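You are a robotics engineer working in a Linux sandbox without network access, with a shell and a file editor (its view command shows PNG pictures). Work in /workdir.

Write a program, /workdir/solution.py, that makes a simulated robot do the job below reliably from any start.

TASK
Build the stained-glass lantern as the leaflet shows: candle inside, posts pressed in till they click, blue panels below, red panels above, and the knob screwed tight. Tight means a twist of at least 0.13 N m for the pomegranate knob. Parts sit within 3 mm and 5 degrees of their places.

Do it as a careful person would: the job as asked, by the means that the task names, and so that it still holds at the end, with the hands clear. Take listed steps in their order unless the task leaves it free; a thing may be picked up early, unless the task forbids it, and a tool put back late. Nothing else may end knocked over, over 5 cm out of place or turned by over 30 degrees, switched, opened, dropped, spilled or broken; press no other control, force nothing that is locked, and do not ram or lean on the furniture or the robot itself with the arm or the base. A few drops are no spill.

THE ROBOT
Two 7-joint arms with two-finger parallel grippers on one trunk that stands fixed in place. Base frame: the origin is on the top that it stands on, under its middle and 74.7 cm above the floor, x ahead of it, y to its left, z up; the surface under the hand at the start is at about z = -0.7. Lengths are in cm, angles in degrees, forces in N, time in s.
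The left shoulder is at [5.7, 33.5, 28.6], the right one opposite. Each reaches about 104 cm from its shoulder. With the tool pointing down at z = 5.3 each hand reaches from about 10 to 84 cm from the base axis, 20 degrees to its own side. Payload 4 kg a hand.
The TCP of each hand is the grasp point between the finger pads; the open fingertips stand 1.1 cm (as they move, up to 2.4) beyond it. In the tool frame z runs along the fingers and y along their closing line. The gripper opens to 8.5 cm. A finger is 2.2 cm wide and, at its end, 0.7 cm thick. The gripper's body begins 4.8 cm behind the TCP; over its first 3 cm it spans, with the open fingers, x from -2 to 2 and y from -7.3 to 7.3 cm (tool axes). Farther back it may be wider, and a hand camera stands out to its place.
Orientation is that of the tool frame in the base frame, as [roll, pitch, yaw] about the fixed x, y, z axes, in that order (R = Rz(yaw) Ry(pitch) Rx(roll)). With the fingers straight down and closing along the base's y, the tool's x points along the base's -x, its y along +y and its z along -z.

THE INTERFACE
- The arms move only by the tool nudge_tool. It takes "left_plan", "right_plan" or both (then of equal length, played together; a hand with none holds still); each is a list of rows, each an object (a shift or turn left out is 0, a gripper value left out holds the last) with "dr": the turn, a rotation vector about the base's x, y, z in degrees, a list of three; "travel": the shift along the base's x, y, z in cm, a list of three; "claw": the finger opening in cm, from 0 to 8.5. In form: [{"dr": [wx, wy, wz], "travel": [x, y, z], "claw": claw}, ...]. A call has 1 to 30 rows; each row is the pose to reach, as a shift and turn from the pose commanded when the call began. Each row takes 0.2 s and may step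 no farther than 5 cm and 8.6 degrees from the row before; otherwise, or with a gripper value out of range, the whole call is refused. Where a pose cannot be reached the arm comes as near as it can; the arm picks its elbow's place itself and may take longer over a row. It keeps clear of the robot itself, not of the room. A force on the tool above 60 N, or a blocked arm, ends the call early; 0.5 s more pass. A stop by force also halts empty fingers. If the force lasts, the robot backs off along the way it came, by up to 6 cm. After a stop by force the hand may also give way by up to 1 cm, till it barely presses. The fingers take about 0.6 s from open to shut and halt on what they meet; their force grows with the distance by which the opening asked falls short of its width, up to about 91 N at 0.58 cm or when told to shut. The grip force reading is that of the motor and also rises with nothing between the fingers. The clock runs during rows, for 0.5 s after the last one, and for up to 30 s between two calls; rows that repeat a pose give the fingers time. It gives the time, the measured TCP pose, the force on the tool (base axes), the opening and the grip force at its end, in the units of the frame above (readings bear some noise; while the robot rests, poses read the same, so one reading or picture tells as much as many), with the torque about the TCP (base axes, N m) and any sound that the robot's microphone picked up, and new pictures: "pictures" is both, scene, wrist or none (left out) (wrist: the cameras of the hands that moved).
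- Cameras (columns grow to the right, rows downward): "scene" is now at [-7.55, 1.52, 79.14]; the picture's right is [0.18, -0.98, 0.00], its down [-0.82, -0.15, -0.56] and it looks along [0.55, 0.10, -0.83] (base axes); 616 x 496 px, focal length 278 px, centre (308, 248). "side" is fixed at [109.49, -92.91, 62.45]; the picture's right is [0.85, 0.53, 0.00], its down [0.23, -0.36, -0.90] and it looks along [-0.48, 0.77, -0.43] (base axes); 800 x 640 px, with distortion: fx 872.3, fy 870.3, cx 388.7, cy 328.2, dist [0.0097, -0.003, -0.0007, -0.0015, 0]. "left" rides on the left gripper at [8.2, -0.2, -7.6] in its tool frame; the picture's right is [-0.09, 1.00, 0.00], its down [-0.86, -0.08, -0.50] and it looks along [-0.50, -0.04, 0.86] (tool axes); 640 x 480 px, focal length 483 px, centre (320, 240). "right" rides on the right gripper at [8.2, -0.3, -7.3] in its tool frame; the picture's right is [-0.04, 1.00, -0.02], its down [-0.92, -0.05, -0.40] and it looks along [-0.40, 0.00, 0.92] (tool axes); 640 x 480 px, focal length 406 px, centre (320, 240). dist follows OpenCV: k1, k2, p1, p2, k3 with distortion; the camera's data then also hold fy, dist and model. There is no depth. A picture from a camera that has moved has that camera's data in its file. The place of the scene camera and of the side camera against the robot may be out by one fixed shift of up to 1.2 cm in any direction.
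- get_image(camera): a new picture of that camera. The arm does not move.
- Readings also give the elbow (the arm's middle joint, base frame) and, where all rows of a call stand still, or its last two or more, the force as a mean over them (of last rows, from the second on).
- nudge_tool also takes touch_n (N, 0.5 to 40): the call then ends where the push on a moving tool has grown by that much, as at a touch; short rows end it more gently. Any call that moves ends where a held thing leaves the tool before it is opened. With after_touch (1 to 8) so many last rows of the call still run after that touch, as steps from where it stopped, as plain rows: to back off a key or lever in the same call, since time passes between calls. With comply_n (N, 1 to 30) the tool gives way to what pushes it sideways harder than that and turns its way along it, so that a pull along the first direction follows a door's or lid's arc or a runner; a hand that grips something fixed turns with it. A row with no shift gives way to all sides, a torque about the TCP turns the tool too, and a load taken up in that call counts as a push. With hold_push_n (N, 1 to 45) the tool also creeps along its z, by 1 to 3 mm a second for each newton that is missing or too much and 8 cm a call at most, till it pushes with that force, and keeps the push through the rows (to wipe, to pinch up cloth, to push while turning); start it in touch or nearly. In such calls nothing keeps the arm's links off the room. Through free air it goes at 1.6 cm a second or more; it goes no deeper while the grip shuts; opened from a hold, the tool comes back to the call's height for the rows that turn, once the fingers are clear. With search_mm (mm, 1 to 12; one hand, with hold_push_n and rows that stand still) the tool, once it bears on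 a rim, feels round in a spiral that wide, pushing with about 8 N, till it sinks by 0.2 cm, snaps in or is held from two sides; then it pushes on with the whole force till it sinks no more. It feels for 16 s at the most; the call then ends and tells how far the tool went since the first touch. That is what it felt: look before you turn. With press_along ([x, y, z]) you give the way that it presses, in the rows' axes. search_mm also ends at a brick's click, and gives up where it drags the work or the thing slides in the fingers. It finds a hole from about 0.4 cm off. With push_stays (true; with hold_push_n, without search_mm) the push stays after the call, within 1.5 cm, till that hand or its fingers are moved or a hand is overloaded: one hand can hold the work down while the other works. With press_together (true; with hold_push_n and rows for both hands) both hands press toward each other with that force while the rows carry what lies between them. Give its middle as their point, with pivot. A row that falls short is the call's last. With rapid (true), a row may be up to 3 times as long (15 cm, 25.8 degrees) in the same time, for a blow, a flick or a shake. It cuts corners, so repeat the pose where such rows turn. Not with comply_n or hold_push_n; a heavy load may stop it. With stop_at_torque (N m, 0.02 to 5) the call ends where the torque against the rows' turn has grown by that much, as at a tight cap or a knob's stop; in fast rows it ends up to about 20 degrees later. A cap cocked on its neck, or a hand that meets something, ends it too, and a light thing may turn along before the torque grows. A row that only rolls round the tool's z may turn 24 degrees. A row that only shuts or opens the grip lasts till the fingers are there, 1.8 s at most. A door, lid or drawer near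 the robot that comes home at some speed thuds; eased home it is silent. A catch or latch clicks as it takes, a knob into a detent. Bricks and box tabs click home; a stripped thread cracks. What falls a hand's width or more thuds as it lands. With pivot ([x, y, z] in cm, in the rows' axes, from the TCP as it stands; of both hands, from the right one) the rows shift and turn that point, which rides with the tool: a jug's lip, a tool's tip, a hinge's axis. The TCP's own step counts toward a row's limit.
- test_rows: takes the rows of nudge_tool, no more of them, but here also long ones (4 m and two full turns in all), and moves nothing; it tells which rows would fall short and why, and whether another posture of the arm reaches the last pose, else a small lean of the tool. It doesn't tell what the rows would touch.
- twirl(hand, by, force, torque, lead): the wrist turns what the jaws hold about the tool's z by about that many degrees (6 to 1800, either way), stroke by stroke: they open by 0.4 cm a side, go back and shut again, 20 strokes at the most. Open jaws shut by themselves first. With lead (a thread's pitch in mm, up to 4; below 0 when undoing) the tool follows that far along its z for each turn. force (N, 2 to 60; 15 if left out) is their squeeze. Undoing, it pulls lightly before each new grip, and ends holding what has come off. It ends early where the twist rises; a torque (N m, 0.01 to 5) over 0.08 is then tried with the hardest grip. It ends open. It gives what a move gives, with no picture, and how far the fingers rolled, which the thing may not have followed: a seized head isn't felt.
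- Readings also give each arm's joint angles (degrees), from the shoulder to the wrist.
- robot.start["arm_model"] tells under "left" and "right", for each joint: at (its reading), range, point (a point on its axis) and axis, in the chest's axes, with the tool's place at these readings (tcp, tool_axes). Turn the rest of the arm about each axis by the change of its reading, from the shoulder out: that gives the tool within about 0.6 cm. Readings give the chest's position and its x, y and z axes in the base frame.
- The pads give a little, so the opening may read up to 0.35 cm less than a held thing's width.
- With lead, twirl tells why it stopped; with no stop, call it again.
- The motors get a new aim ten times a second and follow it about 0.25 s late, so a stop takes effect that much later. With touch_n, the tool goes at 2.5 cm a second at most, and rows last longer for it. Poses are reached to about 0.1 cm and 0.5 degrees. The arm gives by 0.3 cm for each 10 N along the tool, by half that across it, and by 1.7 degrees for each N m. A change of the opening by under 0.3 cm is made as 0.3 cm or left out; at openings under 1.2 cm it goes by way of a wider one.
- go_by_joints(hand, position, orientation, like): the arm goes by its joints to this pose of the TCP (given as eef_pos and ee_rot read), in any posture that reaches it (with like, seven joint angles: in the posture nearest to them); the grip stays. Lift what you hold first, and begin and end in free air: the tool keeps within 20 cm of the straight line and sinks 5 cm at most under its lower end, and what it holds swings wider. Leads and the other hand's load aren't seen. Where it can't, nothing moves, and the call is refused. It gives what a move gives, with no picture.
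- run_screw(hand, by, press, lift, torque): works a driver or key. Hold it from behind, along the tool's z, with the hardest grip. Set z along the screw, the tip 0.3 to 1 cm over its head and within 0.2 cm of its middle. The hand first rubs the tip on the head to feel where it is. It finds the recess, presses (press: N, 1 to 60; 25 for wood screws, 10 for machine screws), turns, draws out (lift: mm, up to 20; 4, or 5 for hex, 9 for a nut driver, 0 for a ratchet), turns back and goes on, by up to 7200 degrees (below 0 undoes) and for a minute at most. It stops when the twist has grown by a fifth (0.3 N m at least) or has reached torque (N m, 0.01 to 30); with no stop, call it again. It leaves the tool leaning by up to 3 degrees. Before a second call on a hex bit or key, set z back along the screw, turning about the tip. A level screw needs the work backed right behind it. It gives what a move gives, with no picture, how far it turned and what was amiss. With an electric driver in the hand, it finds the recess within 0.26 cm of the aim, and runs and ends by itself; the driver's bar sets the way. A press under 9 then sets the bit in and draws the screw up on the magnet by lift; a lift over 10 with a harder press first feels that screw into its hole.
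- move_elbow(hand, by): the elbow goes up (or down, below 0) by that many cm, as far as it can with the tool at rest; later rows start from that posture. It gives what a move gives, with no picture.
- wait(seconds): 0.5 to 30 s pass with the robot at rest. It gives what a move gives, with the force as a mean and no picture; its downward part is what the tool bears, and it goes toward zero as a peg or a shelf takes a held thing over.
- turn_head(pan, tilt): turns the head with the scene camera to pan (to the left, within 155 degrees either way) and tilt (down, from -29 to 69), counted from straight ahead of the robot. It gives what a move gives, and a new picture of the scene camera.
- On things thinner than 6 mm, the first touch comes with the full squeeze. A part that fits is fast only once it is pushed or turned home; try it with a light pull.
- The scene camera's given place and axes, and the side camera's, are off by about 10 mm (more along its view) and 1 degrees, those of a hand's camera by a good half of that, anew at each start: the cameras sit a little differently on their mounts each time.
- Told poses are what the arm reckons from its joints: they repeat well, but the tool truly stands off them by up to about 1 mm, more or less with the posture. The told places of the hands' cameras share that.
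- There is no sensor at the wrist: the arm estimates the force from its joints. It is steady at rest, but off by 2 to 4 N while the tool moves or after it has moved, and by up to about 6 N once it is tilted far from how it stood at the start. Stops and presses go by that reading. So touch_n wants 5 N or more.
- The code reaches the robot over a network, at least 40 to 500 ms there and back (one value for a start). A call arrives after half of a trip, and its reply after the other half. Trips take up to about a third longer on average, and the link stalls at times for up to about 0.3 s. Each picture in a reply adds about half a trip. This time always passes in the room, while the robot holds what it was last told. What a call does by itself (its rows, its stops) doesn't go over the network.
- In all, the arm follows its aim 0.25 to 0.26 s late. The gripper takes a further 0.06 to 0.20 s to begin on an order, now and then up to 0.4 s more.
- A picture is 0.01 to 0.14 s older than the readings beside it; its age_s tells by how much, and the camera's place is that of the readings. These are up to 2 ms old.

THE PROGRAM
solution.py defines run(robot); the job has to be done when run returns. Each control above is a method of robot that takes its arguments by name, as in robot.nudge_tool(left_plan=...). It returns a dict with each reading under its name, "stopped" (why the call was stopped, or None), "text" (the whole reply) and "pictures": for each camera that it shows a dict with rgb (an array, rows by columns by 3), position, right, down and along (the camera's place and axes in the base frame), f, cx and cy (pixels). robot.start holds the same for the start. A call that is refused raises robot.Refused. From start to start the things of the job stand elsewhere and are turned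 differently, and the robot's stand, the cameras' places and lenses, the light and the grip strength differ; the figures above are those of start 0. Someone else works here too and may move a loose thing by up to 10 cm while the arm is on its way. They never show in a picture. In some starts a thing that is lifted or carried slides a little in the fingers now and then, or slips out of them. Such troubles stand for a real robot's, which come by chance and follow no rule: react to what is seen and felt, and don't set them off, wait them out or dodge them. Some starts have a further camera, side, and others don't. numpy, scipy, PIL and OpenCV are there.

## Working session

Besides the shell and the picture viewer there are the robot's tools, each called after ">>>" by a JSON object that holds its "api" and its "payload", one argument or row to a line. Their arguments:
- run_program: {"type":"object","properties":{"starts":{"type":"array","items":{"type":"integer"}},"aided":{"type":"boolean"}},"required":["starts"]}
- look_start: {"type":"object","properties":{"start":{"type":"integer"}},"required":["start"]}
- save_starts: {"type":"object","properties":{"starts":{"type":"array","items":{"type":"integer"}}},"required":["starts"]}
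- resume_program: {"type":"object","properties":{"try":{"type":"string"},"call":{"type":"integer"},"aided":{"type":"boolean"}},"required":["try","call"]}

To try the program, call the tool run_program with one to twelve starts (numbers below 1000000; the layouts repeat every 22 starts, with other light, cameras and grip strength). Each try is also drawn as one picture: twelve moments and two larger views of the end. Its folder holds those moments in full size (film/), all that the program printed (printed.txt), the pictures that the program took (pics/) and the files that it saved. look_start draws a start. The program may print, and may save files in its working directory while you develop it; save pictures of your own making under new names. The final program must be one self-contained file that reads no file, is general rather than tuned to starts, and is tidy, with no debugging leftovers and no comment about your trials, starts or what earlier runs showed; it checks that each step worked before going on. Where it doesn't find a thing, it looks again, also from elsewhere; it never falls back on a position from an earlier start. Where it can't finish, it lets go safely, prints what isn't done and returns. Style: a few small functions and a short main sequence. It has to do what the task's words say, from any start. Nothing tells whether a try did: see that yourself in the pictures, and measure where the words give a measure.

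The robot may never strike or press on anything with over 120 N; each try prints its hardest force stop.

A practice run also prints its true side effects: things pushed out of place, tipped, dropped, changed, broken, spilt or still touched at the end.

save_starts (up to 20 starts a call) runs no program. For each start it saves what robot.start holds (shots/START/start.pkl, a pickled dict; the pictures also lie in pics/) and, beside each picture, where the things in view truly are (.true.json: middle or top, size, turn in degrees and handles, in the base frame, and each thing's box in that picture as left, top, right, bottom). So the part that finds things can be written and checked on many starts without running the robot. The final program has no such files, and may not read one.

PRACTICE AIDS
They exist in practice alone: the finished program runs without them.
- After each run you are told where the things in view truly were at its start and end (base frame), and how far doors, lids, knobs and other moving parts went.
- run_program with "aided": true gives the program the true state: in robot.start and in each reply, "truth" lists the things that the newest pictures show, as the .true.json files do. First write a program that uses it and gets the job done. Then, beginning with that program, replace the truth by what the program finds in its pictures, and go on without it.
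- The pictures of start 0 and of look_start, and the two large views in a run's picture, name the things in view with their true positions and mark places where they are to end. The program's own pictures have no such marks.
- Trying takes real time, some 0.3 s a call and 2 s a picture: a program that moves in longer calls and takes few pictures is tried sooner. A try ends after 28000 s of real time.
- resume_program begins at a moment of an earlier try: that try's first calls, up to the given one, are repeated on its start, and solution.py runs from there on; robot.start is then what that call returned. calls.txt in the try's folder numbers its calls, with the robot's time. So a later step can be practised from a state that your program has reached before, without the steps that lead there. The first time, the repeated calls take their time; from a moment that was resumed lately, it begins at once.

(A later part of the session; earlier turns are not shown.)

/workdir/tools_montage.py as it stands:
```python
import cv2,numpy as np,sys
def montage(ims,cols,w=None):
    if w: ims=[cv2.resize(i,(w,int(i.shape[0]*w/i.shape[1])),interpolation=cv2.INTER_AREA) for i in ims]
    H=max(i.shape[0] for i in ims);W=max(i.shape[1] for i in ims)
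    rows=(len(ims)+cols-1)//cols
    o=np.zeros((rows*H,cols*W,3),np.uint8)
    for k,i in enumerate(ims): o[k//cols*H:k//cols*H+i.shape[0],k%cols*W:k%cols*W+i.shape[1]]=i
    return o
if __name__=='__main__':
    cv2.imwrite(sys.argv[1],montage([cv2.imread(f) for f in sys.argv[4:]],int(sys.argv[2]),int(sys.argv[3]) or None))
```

```bash
cd /workdir && cat src/10_geometry.py src/20_shapes.py src/25_parts.py
```

```text
"""Builds the stained-glass lantern: candle, posts, blue panels, rails, red panels, frame, roof, knob.

Parts are found by fitting edge models to the hand cameras' pictures. Lengths are in cm, angles in
degrees, and a pose is a 4 x 4 matrix in the robot's base frame unless said otherwise.
"""
from copy import copy
from dataclasses import dataclass
from functools import cache, cached_property
from itertools import product
from operator import itemgetter

import cv2
import numpy as np
from numpy.linalg import inv, norm
from scipy.spatial import ConvexHull
from scipy.spatial.transform import Rotation

UP = np.array([0.0, 0.0, 1.0])
DOWN = np.diag([-1.0, 1.0, -1.0, 1.0])  # the tool with its fingers straight down
CORNERS = [(1, 1), (-1, 1), (-1, -1), (1, -1)]
last = itemgetter(-1)


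class Trouble(Exception):
    """A step did not work."""


# ---------------------------------------------------------------- geometry

def pose(shift=(0, 0, 0), turn=(0, 0, 0)):
    T = np.eye(4)
    T[:3, :3], T[:3, 3] = cv2.Rodrigues(np.radians(turn))[0], shift
    return T


def yawed(angle, shift=(0, 0, 0)):
    return pose(shift, (0, 0, angle))


def raised(T, height):
    return pose(height * UP) @ T


def placed(T, position):
    return pose(position - T[:3, 3]) @ T


def scaled(factor):
    return np.diag([factor, factor, factor, 1.0])


def apply(T, points):
    return np.asarray(points) @ T[:3, :3].T + T[:3, 3]


def unit(v):
    return v / (norm(v, axis=-1, keepdims=True) + 1e-12)


def change(A, B):
    """Shift and rotation vector that lead from pose A to pose B."""
    return B[:3, 3] - A[:3, 3], Rotation.from_matrix(B[:3, :3] @ A[:3, :3].T).as_rotvec(degrees=True)


def near(A, B, distance, angle):
    shift, turn = change(A, B)
    return norm(shift) < distance and norm(turn) < angle


def swing(a, b):
    """The shortest rotation vector that takes direction a to direction b."""
    return unit(np.cross(a, b)) * np.degrees(np.arccos(np.clip(a @ b, -1, 1)))


def heading(v):
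    return np.degrees(np.arctan2(v[1], v[0]))


# ---------------------------------------------------------------- shapes

def rect(a, b, z, x=0, y=0):
    return np.array([(x + i * a, y + j * b, z) for i, j in CORNERS], float)


def box(a, b, bottom, top, x=0, y=0):
    return np.r_[rect(a, b, bottom, x, y), rect(a, b, top, x, y)]


def ring(radius, z, x=0, y=0, n=24):
    a = np.arange(n) * 2 * np.pi / n
    return np.c_[x + radius * np.cos(a), y + radius * np.sin(a), np.full(n, z)]


def lathe(*profile, n=24):
    return np.vstack([ring(radius, z, n=n) for radius, z in profile])


class Shape:
    """A union of convex pieces, with points along its edges and along outlines drawn on its faces."""

    def __init__(self, pieces, outlines=(), step=0.3):
        self.pieces, self.outlines, self.step, self.planes, edges = pieces, outlines, step, [], []
        for piece in pieces:
            hull = ConvexHull(piece)
            self.planes.append(np.unique(hull.equations.round(5), axis=0))
            for (i, k), j in np.ndenumerate(hull.neighbors):
                n1, n2 = hull.equations[[i, j], :3]
                if i < j and n1 @ n2 < 0.999:
                    edges.append((*piece[np.delete(hull.simplices[i], k)], n1, n2))
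        for line in outlines:
            normal = unit(np.cross(line[1] - line[0], line[2] - line[1]))
            edges += [(a, b, normal, 0 * UP) for a, b in zip(line, np.roll(line, 1, 0))]
        rows = []
        for a, b, n1, n2 in edges:
            n, along = max(1, round(norm(b - a) / step)), unit(b - a)
            rows += [(a + (b - a) * (i + 0.5) / n, along, n1, n2) for i in range(n)]
        p, along, n1, n2 = np.transpose(rows, (1, 0, 2))
        keep = np.minimum(self.distance(p + .01 * n1 - .003 * n2), self.distance(p + .01 * n2 - .003 * n1)) > 0
        keep |= ~n2.any(1)
        self.points, self.along, self.n1, self.n2 = p[keep], along[keep], n1[keep], n2[keep]

    @cached_property
    def skin(self):
        """Points scattered densely over the surface."""
        faces = np.vstack([piece[ConvexHull(piece).simplices] for piece in self.pieces])
        areas = norm(np.cross(faces[:, 1] - faces[:, 0], faces[:, 2] - faces[:, 0]), axis=1) / 2
        faces = faces.repeat(np.ceil(30 * areas).astype(int), 0)
        return (np.random.default_rng(0).dirichlet([1, 1, 1], len(faces))[:, :, None] * faces).sum(1)

    def distance(self, points):
        return np.min([(h[:, :3] @ points.T + h[:, 3:]).max(0) for h in self.planes], 0)

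    def hides(self, points, eye):
        """Which of the points lie behind the shape as seen from the eye."""
        hidden, rays = np.zeros(len(points), bool), eye - points
        starts = points + 0.03 * unit(rays)
        for h in self.planes:
            slope = h[:, :3] @ rays.T + 1e-12
            t = -(h[:, :3] @ starts.T + h[:, 3:] + 1e-3) / slope
            hidden |= np.where(slope < 0, t, 0).max(0).clip(0) < np.where(slope > 0, t, 1).min(0).clip(None, 1)
        return hidden

    def behind(self, others):
        """This shape as partly hidden by (shape, pose) pairs."""
        screened = copy(self)
        screened.planes = self.planes + [planes @ inv(T) for shape, T in others for planes in shape.planes]
        return screened

    def visible(self, eye):
        """Indices of the edge points that show as a silhouette or a crease."""
        front1, front2 = (((eye - self.points) * n).sum(1) > 0 for n in (self.n1, self.n2))
        i = np.flatnonzero((front1 ^ front2) | (front1 & ((self.n1 * self.n2).sum(1) < 0.75)))
        return i[~self.hides(self.points[i], eye)]


def joined(members):
    """One shape made of (shape, pose) pairs."""
    return Shape([apply(T, p) for shape, T in members for p in shape.pieces],
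                 [apply(T, p) for shape, T in members for p in shape.outlines], members[0][0].step)


def fingertip(width):
    """How far the fingertips stand beyond the TCP at this opening."""
    return np.sqrt(5.715 ** 2 - (width / 2 - 0.6) ** 2) - 3.29


def pads(width):
    """The two rounded finger pads in the tool frame, with the seams between their rubber and metal."""
    tip, w = fingertip(width), width / 2
    face = [(0.8, tip - 4, 0), (1.1, tip - 3.7, 0), *ring(0.55, 0, 0.55, tip - 0.55, n=16)]
    pad = np.array([(s * x, w + y, z) for (x, z, _), s, y in product(face, (1, -1), (0, 0.65))])
    seam = rect(0.25, 1.6, 1.1, w + 0.4, tip - 2.1)[:, [2, 0, 1]]
    return Shape([pad, pad * [1, -1, 1]], [seam, seam[::-1] * [1, -1, 1]], step=0.15)


def fingers(width):
    """Pads, their backs and the links that carry them, as convex pieces in the tool frame."""
    tip, w = fingertip(width), width / 2
    link = np.r_[rect(1.4, 0.7, tip - 3.6, 0, w + 0.7), rect(1.5, 1.5, tip - 4.3, 0, w + 1.5), box(2, 3.6, -8, -5.8, 0, 3.6)]
    half = [box(1.1, 0.36, tip - 3.7, tip, 0, w + 0.36), box(0.8, 0.68, tip - 3.7, tip - 0.65, 0, w + 0.68), link]
    return half + [piece * [1, -1, 1] for piece in half]


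@cache
def hand_points(width):
    """Points on the whole hand in the tool frame; its upper parts are taken a little larger than they are."""
    hand = Shape(fingers(width) + [
        box(2.2, 4.5, -10, -7), lathe((4.2, -9.7), (5, -17), (5.5, -36), n=12), box(2.3, 2, -13, -8.2, 8.1),
        box(1.5, 2.2, -12, -8.2, -4.4), box(4.4, 5, -17, -13.5, 4.4)], step=0.5)
    return np.r_[hand.points, hand.skin[::25]]


# ---------------------------------------------------------------- the kit at its nominal size

PITCH, BOARD, ARC = 4.92, 0.72, np.radians([0, 30, 60, 90])
QUARTERS = [yawed(angle) for angle in (0, 90, 180, 270)]
BASE = Shape([np.vstack([box(a, a, 0.4 - h, 0.9 + h) for a, h in zip(6.95 + 0.4 * np.cos(ARC), 0.4 * np.sin(ARC))]),
              box(6.41, 6.41, 1, 2.8)],
             [rect(0.595, 0.595, 2.8, i * PITCH, j * PITCH) for i, j in CORNERS] + [ring(1.76, 2.8, n=36)], 0.4)
CANDLE = Shape([lathe((1.7, 0), (1.7, 4.9), n=36)])
POST = Shape([box(0.555, 0.555, 0, 1.3), box(0.46, 0.46, 1.25, 15.4), lathe((0.35, 15.3), (0.35, 16.1), (0.21, 16.28), n=8)]
             + [np.r_[box(0.32, 0.32, 1.25, 15.3, x, y), rect(0.22, 0.22, 15.4, x, y)] for x, y, _ in rect(0.63, 0.63, 0)],
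             step=0.6)
PANEL = Shape([box(4.35, 0.25, -3.3, 3.3)], step=0.2)
RAIL = Shape([box(3.85, 0.56, -0.56, 0.56), box(4.35, 0.18, -0.56, 0.56)], step=0.2)
FRAME = Shape([apply(T, box(6.12, 1.17, 0, 1.22, 0, 4.95)) for T in QUARTERS],
              [ring(0.39, 1.22, i * PITCH, j * PITCH, 12) for i, j in CORNERS], 0.4)
ROOF = Shape([np.r_[box(4.8, 4.8, 0.65, 0.9), rect(1.2, 1.2, 3.4)], box(3.6, 3.6, 0, 0.7),
              lathe((1.05, 3.3), (1.05, 4.55)), lathe((0.25, 4.5), (0.25, 6.1), n=12)])
KNOB = Shape([lathe((0.8, 0), (1.15, 0.5), (1.25, 1.1), (1.15, 1.7), (0.85, 2.2), (0.3, 2.6)),
              lathe((0.3, 2.5), (0.5, 3.15), n=12)])
POST_BOARD = Shape([box(15.05, 14.1, 0, BOARD)] + [box(1.4, 1.4, 0.5, 2, -3.3, y) for y in (-9.9, -3.3, 3.3, 9.9)], step=1)
PANEL_BOARD = Shape([box(15.05, 14.1, 0, BOARD)]
                    + [box(0.85, 3.8, 0.5, 1.7, x, y) for x, y in product((-3.85, 1.45, 6.7, 12), (-6.45, 6.45))], step=1)
LEAFLET = Shape([np.r_[rect(0.1, 20, 0.2, 7.1), rect(0, 20, 25.6, -7.2)]], step=1)


class Kind:
    """A sort of thing at the kit's size.

    order: how many turns about its z axis leave it the same. dark: whether to look for it as a dark spot.
    grips: places on it for the pads' round ends, with y as the closing line, where it is width wide.
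    seats: its places in the frame of the lantern's base. entry: how far it sinks into a seat.
    """

    def __init__(self, name, scale, shape, order, dark=False, width=0, grips=(), seats=(), entry=0):
        self.name, self.order, self.dark, self.width, self.entry = name, order, dark, width * scale, entry * scale
        self.shape = joined([(shape, scaled(scale))])
        self.doubt = {"rail": (.5, .5, .5, .1, 5, 5), "frame": (.5, .5, .5, 4, 4, 4), "roof": (.5, .5, .5, 4, 4, 4),
                      "post": (.5, .5, .02, 2, 2, 5)}.get(name, (.5, .5, .02, .1, .1, 5))
        self.grips, self.seats = ([placed(T, T[:3, 3] * scale) for T in poses] for poses in (grips, seats))
        self.turns, self.middle = [yawed(360 * i / order) for i in range(order)], self.shape.points.mean(0)


def kit(s):
    def sides(z, x=0):
        return [T @ pose((x, PITCH, z)) for T in QUARTERS]

    edge = [pose((x, 0, z)) for x, z in product((0, -1.2, 1.2), (1.9, 2.65))]
    bar = [pose((x, 0, 0.2)) for x in (0, -0.8, 0.8, -1.5, 1.5, -3, 3)]
    return {kind.name: kind for kind in [
        Kind("base", s, BASE, 4, False, 5.05, [yawed(a, (0, 3.9, 2.5)) for a in (0, 180)]),
        Kind("candle", s, CANDLE, 12, False, 3.4, [pose(3.25 * UP)], [pose(1.8 * UP)], 1),
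        Kind("post", s, POST, 4, True, 1.9, [pose(13.4 * UP)], sides(1.55, PITCH), 1.25),
        Kind("blue panel", s, PANEL, 2, False, 0.5, edge, sides(6.1), 15),
        Kind("rail", s, RAIL, 2, False, 1.12, bar, sides(9.96), 8.4),
        Kind("red panel", s, PANEL, 2, False, 0.5, edge, sides(13.82), 7.3),
        Kind("frame", s, FRAME, 4, False, 2.34, [yawed(a, (0, 4.95, 0.75)) for a in (0, 180)], [pose(17 * UP)], 0.85),
        Kind("roof", s, ROOF, 4, False, 2.1, [yawed(a, 4.1 * UP) for a in (0, 45)], [pose(17.57 * UP)], 0.65),
        Kind("knob", s, KNOB, 12, True, 2.5, [pose(0.9 * UP)], [pose(22.12 * UP)], 1.55),
        Kind("post board", s, POST_BOARD, 1), Kind("panel board", s, PANEL_BOARD, 1), Kind("leaflet", 1, LEAFLET, 1)]}


@dataclass(eq=False)
class Thing:
    kind: Kind
    pose: np.ndarray

    def covers(self, point):
        return self.kind.shape.distance(apply(inv(self.pose), [point]))[0] < 0.4
```

```bash
cd /workdir && cat src/30_vision.py src/35_find.py src/37_heights.py
```

```text
# ---------------------------------------------------------------- edge fitting

def camera_pose(picture):
    axes = np.transpose([picture[key] for key in ("right", "down", "along")])
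    return pose(picture["position"], Rotation.from_matrix(axes).as_rotvec(degrees=True))


def sample(image, pixels):
    return cv2.remap(image, pixels.astype("f4"), None, cv2.INTER_LINEAR)


class View:
    """A hand camera's picture, with the tool pose it was taken from and a mask of what is in the way."""

    def __init__(self, picture, tool, mount):
        self.tool, self.mount = tool, mount
        self.focal, self.centre = picture["f"], np.array([picture["cx"], picture["cy"]]) - 0.5
        self.image = cv2.GaussianBlur(picture["rgb"].astype("f4"), (0, 0), 0.8)
        self.mask_out([])

    @property
    def camera(self):
        return self.tool @ self.mount

    def pixels(self, to_camera, points):
        q = apply(to_camera, points)
        return q[..., :2] / np.maximum(q[..., 2:], 0.3) * self.focal + self.centre

    def mask_out(self, pieces):
        """Hides convex pieces that are given in the tool frame."""
        mask = np.ones(self.image.shape[:2], "f4")
        for piece in pieces:
            cv2.fillConvexPoly(mask, cv2.convexHull(self.pixels(inv(self.mount), piece).astype("i4")), 0)
        self.mask = cv2.erode(mask, np.ones((9, 9)), borderValue=0)
        return self

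    def colours(self, points):
        """The picture's colours at a grid of points, and which of them it shows."""
        pixels = self.pixels(inv(self.camera), points)
        return sample(self.image, pixels), sample(self.mask, pixels)


def match_edges(shape, view, to_camera, reach):
    """Pairs each visible edge point with the picture's edge across it: points, pixels, normals, weights."""
    i = shape.visible(inv(to_camera)[:3, 3])
    i = i[sample(view.mask, view.pixels(to_camera, shape.points)[None])[0, i] > 0.9]
    if not len(i):
        return np.zeros((0, 3)), np.zeros((0, 2)), np.zeros((0, 2)), np.zeros(0)
    points = shape.points[i]
    pixels = view.pixels(to_camera, points)
    along = unit(view.pixels(to_camera, points + 0.01 * shape.along[i]) - pixels)
    across = along[:, ::-1] * [1, -1]
    offsets = np.arange(-reach - 1.5, reach + 1.6, 0.5)
    lines = pixels[:, None] + offsets[:, None] * across[:, None]
    colours = np.mean([sample(view.image, lines + k * along[:, None]) for k in (-1, 0, 1)], 0)
    steps = norm(colours[:, 4:] - colours[:, :-4], axis=2)
    before, at, after, offsets = steps[:, :-2], steps[:, 1:-1], steps[:, 2:], offsets[3:-3]
    contrast = at / (norm(colours[:, 3:-3], axis=2) + 40) * sample(view.mask, lines[:, 3:-3])
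    weights = np.where((at >= before) & (at > after), contrast ** 2 / (contrast ** 2 + 0.06 ** 2), 0)
    best = np.arange(len(points)), (weights * np.exp(-0.5 * (offsets / reach) ** 2)).argmax(1)
    peak = 0.25 * (before - after)[best] / np.minimum((before - 2 * at + after)[best], -1e-6)
    return points, pixels + (offsets[best[1]] + peak.clip(-0.3, 0.3))[:, None] * across, across, weights[best]


def solve(terms, spread, reaches):
    """Finds the parameters q that lay shapes on the edges of views, and the share of edges that agree.

    A term is (shape, view, function from q and view to the shape's pose in that camera's frame).
    """
    spread = np.array(spread, float) + 1e-5
    q = np.zeros(len(spread))
    for reach in reaches:
        matches = [(view, place, *match_edges(shape, view, place(q, view), reach)) for shape, view, place in terms]
        strength = np.concatenate([match[-1] for match in matches])
        if len(strength) < 8:
            return q, 0.0

        def misses(q):
            return np.concatenate([((view.pixels(place(q, view), points) - pixels) * across).sum(1)
                                   for view, place, points, pixels, across, _ in matches if len(points)])

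        miss = misses(q)
        slopes = np.transpose([(misses(q + d) - miss) * 1e3 for d in np.diag(spread) * 1e-3])
        step = np.zeros(len(q))
        for width in np.geomspace(reach, max(0.8, reach / 4), 8):
            weight = strength / (1 + ((miss + slopes @ step) / width) ** 2) ** 2
            step = -np.linalg.solve(slopes.T * weight @ slopes + np.eye(len(q)), slopes.T * weight @ miss + q / spread)
        q = q + step * spread
    return q, np.mean(strength * np.exp(-0.5 * ((miss + slopes @ step) / 0.8) ** 2))


def fit(shape, T, views, spread, reaches=(8, 5, 3, 2, 2)):
    """Refines a shape's pose. Spread is the doubt in shift, turn and (if given) size, along its own axes."""
    def moved(q):
        return T @ pose(q[:3], q[3:6]) @ np.diag(1 + np.pad(q[6:], (0, 10 - len(q))))

    q, score = solve([(shape, view, lambda q, view: inv(view.camera) @ moved(q)) for view in views], spread, reaches)
    return moved(q), score


# ---------------------------------------------------------------- finding things

CELL = 0.15
LEFT_HALF, RIGHT_HALF = (12, 86, -16, 68), (12, 86, -70, 8)  # from x to x, from y to y
RED, YELLOW = (1, 0, -1), (-1, 2, -1)


def level_grid(area, z):
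    x, y = np.mgrid[area[0]:area[1]:CELL, area[2]:area[3]:CELL]
    return np.dstack([x, y, np.full(x.shape, z)])


def evidence(views, grid):
    """What the views agree on in a level plane: edges (as vectors of twice their angle) and dark spots."""
    edges, lightest, count = 0, 0, 0.3
    for view in views:
        colours, shown = view.colours(grid)
        (dx, dy), light = np.gradient(colours, axis=(0, 1)), norm(colours, axis=2) + 40
        edge = ((dx + 1j * dy) ** 2).sum(2) / light ** 2
        edges, count = edges + shown * edge / (abs(edge) + 0.03 ** 2), count + shown
        lightest = np.maximum(lightest, light * shown)
    darkness = 1 - lightest / (cv2.blur(lightest, (35, 35)) + 1)
    return np.array([edges.real / count, edges.imag / count, np.tanh(3 * darkness)]) * (count > 2)


def candidates(shape, rest, views, area, yaws, count, dark=0):
    """The poses, turned and shifted from the resting pose, at which the shape's main outline shows best."""
    i = shape.visible(apply(inv(rest), 1000 * UP))
    points, along = apply(rest, shape.points[i]), shape.along[i] @ rest[:3, :3].T
    level = max((abs(points[:, 2] - z) < 0.15 for z in sorted(points[:, 2])), key=sum)
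    grid = level_grid(area, points[level, 2].mean())
    points, along = points[level] @ [1, 1j, 0] / CELL, along[level] @ [1, 1j, 0]
    fields, half, scores = evidence(views, grid), int(abs(points).max()) + 3, []
    for turn in np.exp(1j * np.radians(yaws)):
        cells, edge = (points * turn).round() + half * (1 + 1j), -(along * turn) ** 2
        templates = (np.histogram2d(cells.real, cells.imag, range(2 * half + 2), weights=weights)[0] / len(edge)
                     for weights in (edge.real, edge.imag, dark * abs(edge)))
        score = sum(cv2.filter2D(field, -1, template) for field, template in zip(fields, templates))
        scores.append(cv2.GaussianBlur(score, (0, 0), 0.7))
    best, which = np.max(scores, 0), np.argmax(scores, 0)
    peaks = np.argwhere((best == cv2.dilate(best, np.ones((13, 13)))) & (best > 0.15))
    peaks = sorted(map(tuple, peaks), key=lambda cell: -best[cell])[:count]
    return [yawed(yaws[which[cell]], grid[cell] * [1, 1, 0]) @ rest for cell in peaks]


def tints(views, points, weights):
    """Weighted sums of the logarithms of red, green and blue, as the views show them at these points."""
    shown = [colours[mask > 0.9] for colours, mask in (view.colours(points[None]) for view in views)]
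    return np.log(np.vstack(shown + [np.ones(3)]) + 10) @ weights


def glass_tint(panel, views):
    """How much more red than blue a panel's bluest glass is, in the two views that see most of its face."""
    glass = apply(panel, list(product(np.linspace(-3.3, 3.3, 20), [0], np.linspace(-1, 2, 8))))
    views = sorted((view for view in views if view.colours(glass[None])[1].mean() > 0.6),
                   key=lambda view: abs(unit((view.camera - panel)[:3, 3]) @ panel[:3, 1]))
    return np.percentile(tints(views[-2:], glass, RED), 8)


# ---------------------------------------------------------------- keeping clear

class Heights:
    """A map of how high the things on the table stand: as they are, and with room to spare round them."""

    def __init__(self, things, table):
        self.close = np.full((800, 1200), table, "f4")
        for thing in things:
            points = apply(thing.pose, thing.kind.shape.skin)
            np.maximum.at(self.close, self.cells(points), points[:, 2].astype("f4"))
        self.close = cv2.dilate(self.close, np.ones((3, 3)))
        self.roomy = cv2.dilate(self.close, cv2.getStructuringElement(cv2.MORPH_ELLIPSE, (15, 15)))
        self.travel = np.maximum(self.roomy, table + 6) + 1.5

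    @staticmethod
    def cells(points):
        return tuple(((points[:, :2] + [15, 90]) / CELL).astype(int).clip(0, [799, 1199]).T)

    def gap(self, level, points):
        """How far the points stay above one of the maps."""
        return (points[:, 2] - level[self.cells(points)]).min()
```

```bash
cd /workdir && cat src/40_arm.py src/45_calibrate.py src/50_table.py
```

```text
# ---------------------------------------------------------------- arms

class Arm:
    """One arm with its gripper and hand camera."""

    def __init__(self, robot, name):
        self.robot, self.name, self.side = robot, name, 1 if name == "left" else -1
        model = robot.start["arm_model"][name]
        shoulder, elbow, wrist = np.array(model["point"])[[1, 3, 5]]
        self.shoulder = shoulder + robot.start["chest position"]
        self.links = norm(elbow - shoulder), norm(wrist - elbow), norm(model["tcp"] - wrist)
        self.home = yawed(170 * self.side, (38, 44 * self.side, 40)) @ DOWN
        self.read(robot.start)
        self.aim, self.held = self.pose, None  # a held thing has its pose in the tool frame
        self.told_mount = inv(self.pose) @ camera_pose(robot.start["pictures"][name])
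        self.mount = self.told_mount.copy()

    def read(self, reply):
        self.reply, self.width = reply, reply[self.name + "_grip_width"]
        turn = Rotation.from_euler("xyz", reply[self.name + "_ee_rot"], degrees=True)
        self.pose = pose(reply[self.name + "_eef_pos"], turn.as_rotvec(degrees=True))

    def look(self):
        picture = self.robot.get_image(camera=self.name)["pictures"][self.name]
        return View(picture, camera_pose(picture) @ inv(self.told_mount), self.mount).mask_out(fingers(self.width))

    def over(self, position, yaw):
        """The tool pose that puts the camera at this place, looking straight down."""
        return yawed(yaw + 90, position) @ pose(turn=(180, 0, 0)) @ inv(self.mount)

    def wrist(self, T):
        """The wrist's place as seen from the shoulder."""
        return T[:3, 3] - self.links[2] * T[:3, 2] - self.shoulder

    def angles(self, T):
        """The tool's lean (a rotation vector), its yaw, and that yaw counted from the wrist's mid-range."""
        lean = swing(-UP, T[:3, 2])
        middle = heading(self.wrist(T)) + 175 * self.side
        twist = (heading(-(pose(turn=-lean) @ T)[:3, 0]) - middle + 180) % 360 - 180
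        return lean, middle + twist, twist

    def reaches(self, T, spare=0.0):
        wrist, (upper, lower, _) = self.wrist(T), self.links
        span = norm(wrist)
        if not 25.5 + spare < span < upper + lower - 1.6 - spare:
            return False
        droop = np.degrees(np.arccos((lower ** 2 + span ** 2 - upper ** 2) / (2 * lower * span)))
        forearm = apply(pose(turn=droop * unit(np.cross(UP, wrist))), unit(wrist))
        return forearm @ T[:3, 2] > np.cos(np.radians(114 - 4 * spare)) and abs(self.angles(T)[2]) < 150 - 15 * spare

    def line(self, A, B, step=4.5):
        """Poses from A to B, turning the way round that the wrist allows."""
        (lean0, yaw0, _), (lean1, yaw1, _) = self.angles(A), self.angles(B)
        shift = B[:3, 3] - A[:3, 3]
        n = int(max(norm(shift) / step, (abs(yaw1 - yaw0) + norm(lean1 - lean0)) / 8)) + 1
        return [pose(A[:3, 3] + t * shift, lean0 + t * (lean1 - lean0)) @ yawed(yaw0 + t * (yaw1 - yaw0)) @ DOWN
                for t in np.arange(1, n + 1) / n]

    def route(self, A, B, heights, held):
        """Poses that lead up from A, across everything in the way and down to B; none if out of reach."""
        points = hand_points(round(held.kind.width if held else self.width, 1))
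        if held:
            points = np.r_[points, apply(held.pose, held.kind.shape.points)]

        def leg(A, B):
            level = max(T[2, 3] - heights.gap(heights.travel, apply(T, points)) for T in [A] + self.line(A, B, 1.5))
            up, down = (raised(T, max(0, level - T[2, 3])) for T in (A, B))
            return self.line(A, up) + [up] + self.line(up, down) + [down] + self.line(down, B)

        nearer = [[pose(0.4 * (self.home - T)[:3, 3] * [1, 1, 0]) @ T] for T in (B, A)]
        ways = (sum(map(leg, [A] + via, via + [B]), []) for via in [[]] + nearer)
        return next((way for way in ways if all(self.reaches(T, -0.3) for T in way)), [])

    def follow(self, poses, claw=None, **options):
        """Goes through the poses and tells whether it got to the last one."""
        for first in range(0, len(poses), 30):
            part = poses[first:first + 30]
            rows = [dict(travel=shift.tolist(), dr=turn.tolist(), **({} if claw is None else {"claw": float(claw)}))
                    for shift, turn in (change(self.aim, T) for T in part)]
            self.read(self.robot.nudge_tool(**{self.name + "_plan": rows}, **options))
            self.aim = part[-1]
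            if self.reply["stopped"] or "out of reach" in self.reply["text"] or not near(self.aim, self.pose, 1, 3):
                self.aim = self.pose
                return False
        return True

    def move(self, T, step=4.5, **options):
        return self.follow(self.line(self.aim, T, step) + [T, T], **options)

    def travel(self, T, heights, **options):
        way = self.route(self.aim, T, heights, self.held)
        if not (way and self.follow(way + [T, T], **options)):
            raise Trouble(f"the {self.name} arm could not get to {T[:3, 3].round()}")

    def grip(self, claw):
        self.follow([self.aim] * 2, claw)

    def unwind(self):
        """Rises and turns the wrist away from the end of its range, then goes home."""
        sense = self.side * np.sign(self.reply[self.name + "_joint angles"][6])
        high = raised(self.aim, self.home[2, 3] - self.aim[2, 3])
        self.follow(self.line(self.aim, high) + [high @ yawed(-sense * a) for a in range(0, 81, 8)], 8.5)
        self.move(self.home)


# ---------------------------------------------------------------- hand cameras

def survey(arm, shift=0):
    """Pictures from above of this arm's half of the table."""
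    views = []
    for y, x in [(y, x) for y, way in ((54, 1), (37, -1), (20, 1), (3, -1)) for x in (31, 46, 61)[::way]]:
        arm.move(arm.over((x - shift, (y + shift) * arm.side, 48), 180 * arm.side), claw=8.5)
        views.append(arm.look())
    return views


def circle(arm, centre):
    """Pictures of one place, with the camera turned four ways."""
    away, views = unit((centre - arm.shoulder) * [1, 1, 0]), []
    for twist in (-125, -45, 45, 125):
        upright = arm.over(43 * UP, heading(away) + 175 * arm.side + twist)
        poses = [pose(centre, lean * np.cross(away, UP)) @ upright for lean in range(5, 30, 3)]
        for T in [T for T in poses if arm.reaches(T, 0.3)][:1]:
            arm.move(T)
            views.append(arm.look())
    return views


def align_with_fingers(arm, views):
    """Corrects the camera's place by where the fingers show; returns a picture of the fingers alone."""
    still, shape = copy(views[0]).mask_out([]), pads(arm.width)
    still.image = np.median([view.image for view in views], 0)
    shifts = product(np.linspace(-1.2, 1.2, 8), np.linspace(-1.2, 1.2, 8), np.linspace(-2.8, 2.8, 9))
    fits = (fit(shape, still.tool @ pose(arm.mount[:3, :3] @ d), [still], (1, 1, 1, 0, 0, 0), (14, 8, 4, 2, 2))
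            for d in shifts)
    arm.mount[:] = inv(max(fits, key=last)[0]) @ still.camera
    for view in views:
        view.mask_out(fingers(arm.width))
    return still


def spot_base(views):
    """The rough pose and size of the lantern's base, and how well it fits."""
    found = []
    for size in (0.96, 1, 1.04, 1.08):
        shape = joined([(BASE, scaled(size))])
        for T in candidates(shape, pose(-0.5 * UP), views, (28, 82, -36, 36), np.arange(0, 90, 3), 3):
            found.append((size, *fit(shape, T, views, (1, 1, 1, 0, 0, 3))))
    return max(found, key=last, default=(1, np.eye(4), 0))


def calibrate(arm):
    """Finds how the camera sits on the hand, from the fingers and the base: views, base pose, kit size."""
    for shift in (0, 5, -3):
        views = survey(arm, shift)
        still = align_with_fingers(arm, views)
        size, rough, _ = spot_base(views[6:])
        around, tool = circle(arm, rough[:3, 3]), views[-2].tool

        def attempt(tilt):
            def unpack(q):
                fix = pose(q[:3], q[3:6] + tilt)
                return fix, placed(rough, apply(tool @ fix @ inv(tool), rough[:3, 3]) + q[6:9]) @ yawed(q[9]), size + q[10]

            def base_in(q, view):
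                fix, T, s = unpack(q)
                return inv(view.tool @ fix @ view.mount) @ T @ scaled(s)

            terms = [(BASE, view, base_in) for view in views[6:] + around]
            terms.append((pads(arm.width), still, lambda q, view: inv(unpack(q)[0] @ view.mount)))
            q, score = solve(terms, [0.1] * 3 + [1] * 6 + [3, 0.03], (8, 6, 4, 3, 2, 2))
            return *unpack(q), score

        fix, base, size, score = max(map(attempt, product((-0.8, 0, 0.8), (-0.8, 0, 0.8), [0])), key=last)
        if score > 0.55:
            arm.mount[:] = fix @ arm.mount
            arm.move(arm.home)
            return views, base, size
    raise Trouble("the lantern's base was not found")


# ---------------------------------------------------------------- what is on the table

class Table:
    """Where the lantern, the loose parts and the fixtures are."""

    def __init__(self, base, size):
        self.kinds, self.level = kit(size), base[2, 3]
        self.base, self.loose, self.fixtures = base, [], []
        self.built = [Thing(self.kinds["base"], np.eye(4))]  # with poses in the base's frame

    def things(self):
        return [Thing(part.kind, self.base @ part.pose) for part in self.built] + self.loose + self.fixtures

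    def heights(self, without=None):
        return Heights([thing for thing in self.things() if thing is not without], self.level)

    def taken(self, kind, T):
        return any(thing.covers(apply(T, kind.middle)) for thing in self.things())

    def resting(self, kind, turn=(0, 0, 0), height=0.0):
        T = pose(turn=turn)
        return raised(T, self.level + height - apply(T, kind.shape.points)[:, 2].min())

    def wood(self, views, weights):
        return np.median(tints(views, apply(self.base, ring(3.3, 2.8, n=60)), weights))

    def refit(self, part, views, offsets=((0, 0, 0),), reaches=(5, 4, 3, 2, 2)):
        """A loose part's pose as the views show it between its neighbours, and how well it fits."""
        others = [(thing.kind.shape, inv(part.pose) @ thing.pose) for thing in self.things()
                  if thing is not part and (thing in self.fixtures or near(thing.pose, part.pose, 9, 360))]
        shape = part.kind.shape.behind(others)
        return max((fit(shape, part.pose @ pose(d), views, part.kind.doubt, reaches) for d in offsets), key=last)

    def find_fixture(self, name, views, area):
        kind = self.kinds[name]
        poses = candidates(kind.shape, self.resting(kind), views, area, np.arange(-45, 45, 1.5), 14)
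        fits = [fit(kind.shape, T, views, (1, 2, 0, 0, 0, 1), (30, 20, 12, 8, 5, 3, 2)) for T in poses]
        self.fixtures += [Thing(kind, T) for T, score in sorted(fits, key=last)[-1:] if score > 0.3]

    def find(self, name, count, views, area, turns=((0, 0, 0),)):
        """Adds to the loose parts up to count of this kind that the views show and that are not yet known."""
        kind, fits, found = self.kinds[name], [], []
        for turn, height in product(turns, (0, BOARD)):
            rest = self.resting(kind, turn, height)
            radius = norm(apply(rest, kind.shape.points)[:, :2], axis=1).max()
            yaws = np.arange(0, 360 if any(turn) and kind.order > 2 else 360 / kind.order, 17 / radius)
            for T in candidates(kind.shape, rest, views, area, yaws, 50 if name == "rail" else 2 * count + 8, kind.dark):
                if not self.taken(kind, T):
                    T, score = self.refit(Thing(kind, T), views)
                    if name == "rail":
                        tint = np.median(tints(views, apply(T, 0.5 * kind.shape.points), YELLOW))
                        score -= max(0, tint - self.wood(views, YELLOW))
                    fits.append((T, score))
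        for T, score in sorted(fits, key=last, reverse=True):
            if len(found) < count and score > 0.42 and not self.taken(kind, T):
                found.append(Thing(kind, T))
                self.loose.append(found[-1])
        return found

    def take_stock(self, left, right):
        self.find_fixture("leaflet", left[6:] + right, (5, 50, -55, 45))
        self.find_fixture("post board", left, LEFT_HALF)
        self.find_fixture("panel board", right, RIGHT_HALF)
        for name in ("post", "frame", "roof", "candle", "knob"):
            self.find(name, len(self.kinds[name].seats), left, LEFT_HALF)
        panels = self.find("blue panel", 8, right, RIGHT_HALF)
        for panel in sorted(panels, key=lambda panel: glass_tint(panel.pose, right))[4:]:
            panel.kind = self.kinds["red panel"]
        self.find("rail", 4, right, RIGHT_HALF, [(0, 0, 0), (90, 0, 0)])
```

```bash
cd /workdir && cat src/60_plan.py src/70_job.py dev/hooks.py dev/env.py
```

```text
# ---------------------------------------------------------------- choosing a grasp

@dataclass
class Plan:
    """How to move a part: the tool's pose on it, the opening to come with, and the part's poses before and after."""
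    arm: Arm
    grasp: np.ndarray
    opening: float
    start: np.ndarray
    goal: np.ndarray


def grasps(kind, leans):
    """Tool poses on a part, each with an opening and a cost."""
    reach = pose((0.55 - fingertip(kind.width)) * UP)
    for grip, lean, room in product(kind.grips, leans, (2, 0.8)):
        T = raised(grip, 0.55 * abs(np.sin(np.radians(lean)))) @ pose(turn=(0, lean, 0)) @ DOWN @ reach
        yield T, kind.width + room, abs(lean) / 12 + norm((grip - kind.grips[0])[:3, 3]) + (room < 1)


def strain(arm, T, opening, heights):
    """How awkward a tool pose is; infinite where it is out of reach or the hand would touch something."""
    points = apply(T, hand_points(round(opening, 1)))
    if not arm.reaches(T) or heights.gap(heights.close, points) < 0.03:
        return np.inf
    cramped = heights.gap(heights.roomy, points) < 0.03
    return (arm.angles(T)[2] / 100) ** 2 + cramped + sum(not arm.reaches(raised(T, h), 1) for h in (0, 15))


def choose(arms, part, goals, heights, leans=range(-40, 41, 10)):
    """The easiest plan that takes the part to one of the goals, or None."""
    kind, plans = part.kind, []
    for arm, (grasp, opening, cost) in product(arms, grasps(kind, leans)):
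        def easiest(poses):
            options = [T @ turn for T, turn in product(poses, kind.turns)]
            return min(((T, strain(arm, T @ grasp, opening, heights)) for T in options), key=last)

        start, pick_cost = easiest([part.pose])
        if pick_cost < np.inf:
            goal, place_cost = easiest(goals)
            plans.append((Plan(arm, grasp, opening, start, goal), cost + pick_cost + place_cost + 2 * arms.index(arm)))
    for plan, cost in sorted(plans, key=last):
        ends = plan.start @ plan.grasp, raised(plan.goal @ plan.grasp, kind.entry + HOVER)
        if cost < np.inf and plan.arm.route(*ends, heights, Thing(kind, inv(plan.grasp))):
            return plan


# ---------------------------------------------------------------- the job

HOVER = 1.5
NUDGES = [(0, 0, 0), (0.3, 0, 0), (-0.3, 0, 0), (0, 0.3, 0), (0, -0.3, 0)]


class Builder:
    def __init__(self, robot):
        self.robot, self.arms = robot, [Arm(robot, "left"), Arm(robot, "right")]

    def look_round(self):
        for arm in self.arms:
            arm.unwind()
        views, bases, sizes = zip(*map(calibrate, self.arms))
        self.table = Table(placed(bases[0], np.mean(bases, 0)[:3, 3]), np.mean(sizes))
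        self.table.take_stock(*views)

    def nearest_first(self, T):
        return sorted(self.arms, key=lambda arm: norm(T[:3, 3] - arm.shoulder))

    def use(self, arm):
        """Sends the other arm home."""
        for other in self.arms:
            if other is not arm and not near(other.aim, other.home, 1, 5):
                other.travel(other.home, self.table.heights())
        return arm

    def inspect(self, part, plan, heights):
        """Looks at a part from close by; tells whether it is still there."""
        arm, T, views = self.use(plan.arm), plan.start @ plan.grasp, []
        aside = min((raised(T, h) @ pose((0, y, 0)) for h, y in product((11, 8), (5, -5, 0))),
                    key=lambda A: strain(arm, A, 8.5, heights) == np.inf)
        for A in (aside, raised(T, 7)):
            arm.travel(A, self.table.heights(), claw=8.5)
            views.append(arm.look())
        T, score = self.table.refit(part, views, NUDGES, (8, 6, 4, 3, 2, 2))
        if score > 0.3:
            part.pose = T
        return score > 0.3

    def pick(self, part, goals, **limits):
        heights = self.table.heights(part)
        plan = choose(self.nearest_first(part.pose), part, goals, heights, **limits)
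        if not plan or not self.inspect(part, plan, heights):
            raise Trouble(f"the {part.kind.name} could not be taken")
        plan = choose([plan.arm], part, goals, heights, **limits)
        arm, T = plan.arm, plan.start @ plan.grasp
        arm.travel(raised(T, 4.5), self.table.heights(), claw=plan.opening)
        if not arm.move(T, 0.5, touch_n=7):
            raise Trouble("touched")
        arm.grip(0 if part.kind.name == "post" else part.kind.width - 0.4)
        if abs(arm.width - part.kind.width) > 0.35:
            raise Trouble("missed")
        shift, turn = change(plan.grasp, inv(plan.start) @ arm.pose)
        closing = plan.grasp[:3, 1]
        grasp = placed(pose(turn=closing * (turn @ closing)) @ plan.grasp, plan.grasp[:3, 3] + shift - closing * (shift @ closing))
        arm.held = Thing(part.kind, inv(grasp))
        self.table.loose.remove(part)
        arm.move(raised(T, 2.5), 0.9)
        return plan

    def sight(self, arm):
        """Sees how the part sits in the hand and where the lantern stands."""
        view, held, table = arm.look(), arm.held, self.table
        T, score = fit(joined([(held.kind.shape, held.pose)]), view.tool, [view], (.01, .003, .01, .05, .1, .05))
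        held.pose = inv(view.tool) @ T @ held.pose
        lantern = joined([(part.kind.shape, part.pose) for part in table.built])
        lantern = lantern.behind([(held.kind.shape, inv(table.base) @ view.tool @ held.pose)])
        table.base, score = max((fit(lantern, table.base @ pose(d), [view], (.5, .5, 0, 0, 0, 2)) for d in NUDGES), key=last)

    def insert(self, plan):
        arm, kind, seat = plan.arm, plan.arm.held.kind, inv(self.table.base) @ plan.goal

        def above(height):
            return raised(self.table.base @ seat @ inv(arm.held.pose), height)

        arm.travel(above(kind.entry + HOVER), self.table.heights())
        for attempt in range(3):
            self.sight(arm)
            arm.move(above(kind.entry + 0.5))
            levels = [kind.entry + 0.5]
            while levels[-1] > -0.5:
                levels.append(levels[-1] - (0.5 if 1 < levels[-1] < kind.entry - 1.5 else 0.2))
            arm.follow([above(h) for h in levels], touch_n=6)
            if (arm.pose - above(0))[2, 3] < 0.4:
                break
            arm.move(above(kind.entry + HOVER), 1)
        else:
            raise Trouble(f"the {kind.name} would not go in")
        arm.grip(plan.opening)
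        arm.held = None
        self.table.built.append(Thing(kind, seat))
        arm.move(raised(arm.aim, max(5, kind.entry - 4)), 2)
        arm.look()

    def install(self, name):
        table, kind = self.table, self.table.kinds[name]
        seats = [table.base @ T for T in kind.seats if not any(near(T, part.pose, 0.5, 360) for part in table.built)]
        parts = [part for part in table.loose if part.kind is kind]
        for part in parts:
            arms = self.nearest_first(part.pose)
            goal = max(seats, key=lambda T: norm(T[:3, 3] - arms[0].shoulder))
            if choose(arms, part, [goal], table.heights(part)):
                return self.insert(self.pick(part, [goal]))
        raise Trouble(f"no way to fit a {name}")


def run(robot):
    builder = Builder(robot)
    try:
        builder.look_round()
        for name in ("candle", "post", "blue panel", "rail", "red panel", "frame", "roof"):
            for _ in builder.table.kinds[name].seats:
                builder.install(name)
    except Trouble as trouble:
        print("Not done:", trouble)


# ================= development hooks (not part of the final program)
import pickle, time, os, traceback
np.set_printoptions(precision=2,suppress=True,linewidth=200)
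_LOG=open('log.txt','w'); _T0=time.time(); _N=[0]
def log(*a): print('%3d %4.0f'%(_N[0],time.time()-_T0),*a,file=_LOG,flush=True)
def show(T): return '[%.2f %.2f %.2f] y%.1f t%.1f'%(*T[:3,3],heading(T[:3,0]),np.degrees(np.arccos(np.clip(abs(T[2,2]),-1,1))))
def dshow(A,B): s,t=change(A,B); return 'd%s r%s'%(s,t.round(1))
class _Robot:
    def __init__(s,r): s.r=r; s.start=r.start; s.Refused=r.Refused
    def __getattr__(s,k):
        def f(**kw):
            try: out=getattr(s.r,k)(**kw)
            except s.r.Refused as e: log('REFUSED',k,e); raise
            _N[0]+=1
            if k=='get_image':
                p=out['pictures'][kw['camera']]; cv2.imwrite('v%03d.jpg'%_N[0],p['rgb'][:,:,::-1],[1,96]); s.truth=out.get('truth')
            else:
                h=kw.get('hand') or ('left' if 'left_plan' in kw else 'right'); o={a:b for a,b in kw.items() if 'plan' not in a}
                if o or out['stopped'] or out.get('heard') or 'reach' in out['text'] or len(kw.get(h+'_plan',[]))==2:
                    extra=[l for l in out['text'].split('\n') if not l.startswith(('left_','right_','chest','head ','time_s'))]
                    log('   ',h[0],k if k!='nudge_tool' else '',o,out[h+'_eef_pos'],'F',out[h+'_wrist_force'],'w',out[h+'_grip_width'],out[h+'_gripper_force'],' / '.join(extra)[:330])
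            return out
        return f
_look=Arm.look
def _l(self):
    v=_look(self); v.n=_N[0]; pickle.dump(dict(tool=v.tool,mount=v.mount,focal=v.focal,centre=v.centre,width=self.width,truth=self.robot.truth),open('v%03d.pkl'%v.n,'wb')); return v
Arm.look=_l
def overlay(view,items,tag):
    z=2; im=cv2.resize((255*(view.image[:,:,::-1].clip(0,255)/255)**.7).astype('u1'),None,fx=z,fy=z,interpolation=cv2.INTER_CUBIC)
    for (shape,T),col in zip(items,[(0,255,0),(255,255,0),(0,0,255)]*9):
        M=inv(view.camera)@T
        for u in view.pixels(M,shape.points[shape.visible(inv(M)[:3,3])]):
            if abs(u).max()<1e4: cv2.circle(im,tuple(np.round((u+.5)*z-.5).astype(int)),1,col,-1)
    cv2.imwrite('o%03d_%s.jpg'%(view.n,tag.replace(' ','')),im)
_FITS=[]; _fit=fit
def fit(shape,T,views,*a,**k):
    r=_fit(shape,T,views,*a,**k); _FITS.append((shape,T,views,*r)); del _FITS[:-200]; return r
def report(tag):
    groups={}
    for f in _FITS: groups.setdefault(id(f[0]),[]).append(f)
    per={}
    for g in groups.values():
        b=max(g,key=last); log('  fit',tag,'%.2f'%b[4],dshow(np.eye(4),inv(g[0][1])@b[3]),np.array(sorted(x[4] for x in g)[-2:-5:-1]) if len(g)>1 else '')
        for v in b[2]: per.setdefault(v,[]).append((b[0],b[3]))
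    for v,items in per.items(): overlay(v,items,tag)
    _FITS.clear()
def wrap(cls,name,before=None,after=None):
    if not hasattr(cls,name): return
    f=getattr(cls,name)
    def g(*a,**k):
        if before: before(*a,**k)
        try: r=f(*a,**k)
        except Trouble as e:
            log('  TROUBLE in',name,e)
            if after and 0<len(_FITS)<150: report(name)
            raise
        if after: after(r,*a,**k)
        return r
    setattr(cls,name,g)
for _n in ('inspect','sight','check_seat','check_hold'): wrap(Builder,_n,lambda *a,**k:_FITS.clear(),lambda r,*a,_n=_n,**k:report(_n))
wrap(Builder,'pick',None,lambda p,b,*a,**k:isinstance(p,Plan) and log('  plan',p.arm.name,'grasp',show(p.grasp),'open %.1f'%p.opening,'from',show(p.start),'to',show(p.goal)))
def state(b):
    t=b.table; P=lambda L:[(x.kind.name,x.pose) for x in L]
    return dict(base=t.base,size=t.kinds['post'].width/1.9,level=t.level,built=P(t.built),loose=P(t.loose),fixtures=P(t.fixtures),n=_N[0],
        arms=[{k:v for k,v in vars(a).items() if k not in ('robot','reply','held')} for a in b.arms])
def _inst(b,name,*a): pickle.dump(state(b),open('s%03d.pkl'%_N[0],'wb')); log('INSTALL',name)
wrap(Builder,'install',_inst)
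wrap(Builder,'look_round',None,lambda r,b:log('stock',len(b.table.loose),len(b.table.fixtures),'base',show(b.table.base),'size %.3f'%state(b)['size']))
def restore(b,robot,s):
    b.robot=robot; b.arms=[]
    for d in s['arms']:
        a=Arm.__new__(Arm); vars(a).update(d); a.robot=robot; a.held=None; a.read(robot.start); b.arms.append(a)
    t=b.table=Table(s['base'],s['size']); t.level=s['level']
    for k in ('built','loose','fixtures'): setattr(t,k,[Thing(t.kinds[n],T) for n,T in s[k]])
    _N[0]=s['n']
_run=run
def run(robot):
    cv2.setNumThreads(1)
    robot=_Robot(robot)
    try:
        if 'RESUME' in globals():
            b=Builder.__new__(Builder); s=pickle.load(open(RESUME,'rb'))
            if 'left_eef_pos' not in robot.start: robot.start=robot.r.wait(seconds=.5); s['n']+=1
            restore(b,robot,s); resumed(b)
        else: _run(robot)
    except Exception: print(traceback.format_exc()[-900:])
    print('calls',_N[0],'wall %.0f'%(time.time()-_T0))
import sys,glob,pickle,time,os
sys.path[:0]=['/workdir']
from tools_montage import montage
for _f in sorted(glob.glob('/workdir/src/[0-9]*.py')): exec(compile(open(_f).read(),_f,'exec'))
np.set_printoptions(precision=3,suppress=True,linewidth=160)
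def canvas(view,z=2,gain=1.3):
    im=(255*(view.image[:,:,::-1].clip(0,255)/255)**(1/gain)).astype('u1')
    return cv2.resize(im,None,fx=z,fy=z,interpolation=cv2.INTER_CUBIC)
def draw(view,shape,T,im=None,z=2,col=(0,255,0),M=None):
    if im is None: im=canvas(view,z)
    if M is None: M=inv(view.camera)@T
    for u in view.pixels(M,shape.points[shape.visible(inv(M)[:3,3])]):
        u=np.round((u+.5)*z-.5).astype(int)
        if abs(u).max()<1e4: cv2.circle(im,tuple(u),1 if z>2 else 0,col,-1)
    return im
def crop(view,shape,T,size=600,margin=12):
    u=view.pixels(inv(view.camera)@T,shape.points); u=u.clip([0,0],[640,480]); c=(u.max(0)+u.min(0))/2; h=(u.max(0)-u.min(0)).max()/2+margin
    z=size/(2*h); im=draw(view,shape,T,z=z); im=cv2.copyMakeBorder(im,size,size,size,size,0)
    x,y=((c-h)*z).astype(int)+size
    return im[y:y+size,x:x+size]
def oldview(f,fix,w=8.53):
    p=pickle.load(open(f,'rb')); tool=np.eye(4); tool[:3,:3]=p['R']; tool[:3,3]=p['p']
    return View(p,tool,inv(tool)@camera_pose(p)@fix,w)
def show(T): return '[%.2f %.2f %.2f] yaw %.1f tilt %.1f'%(*T[:3,3],heading(T[:3,0]),np.degrees(np.arccos(np.clip(T[2,2],-1,1))))
```

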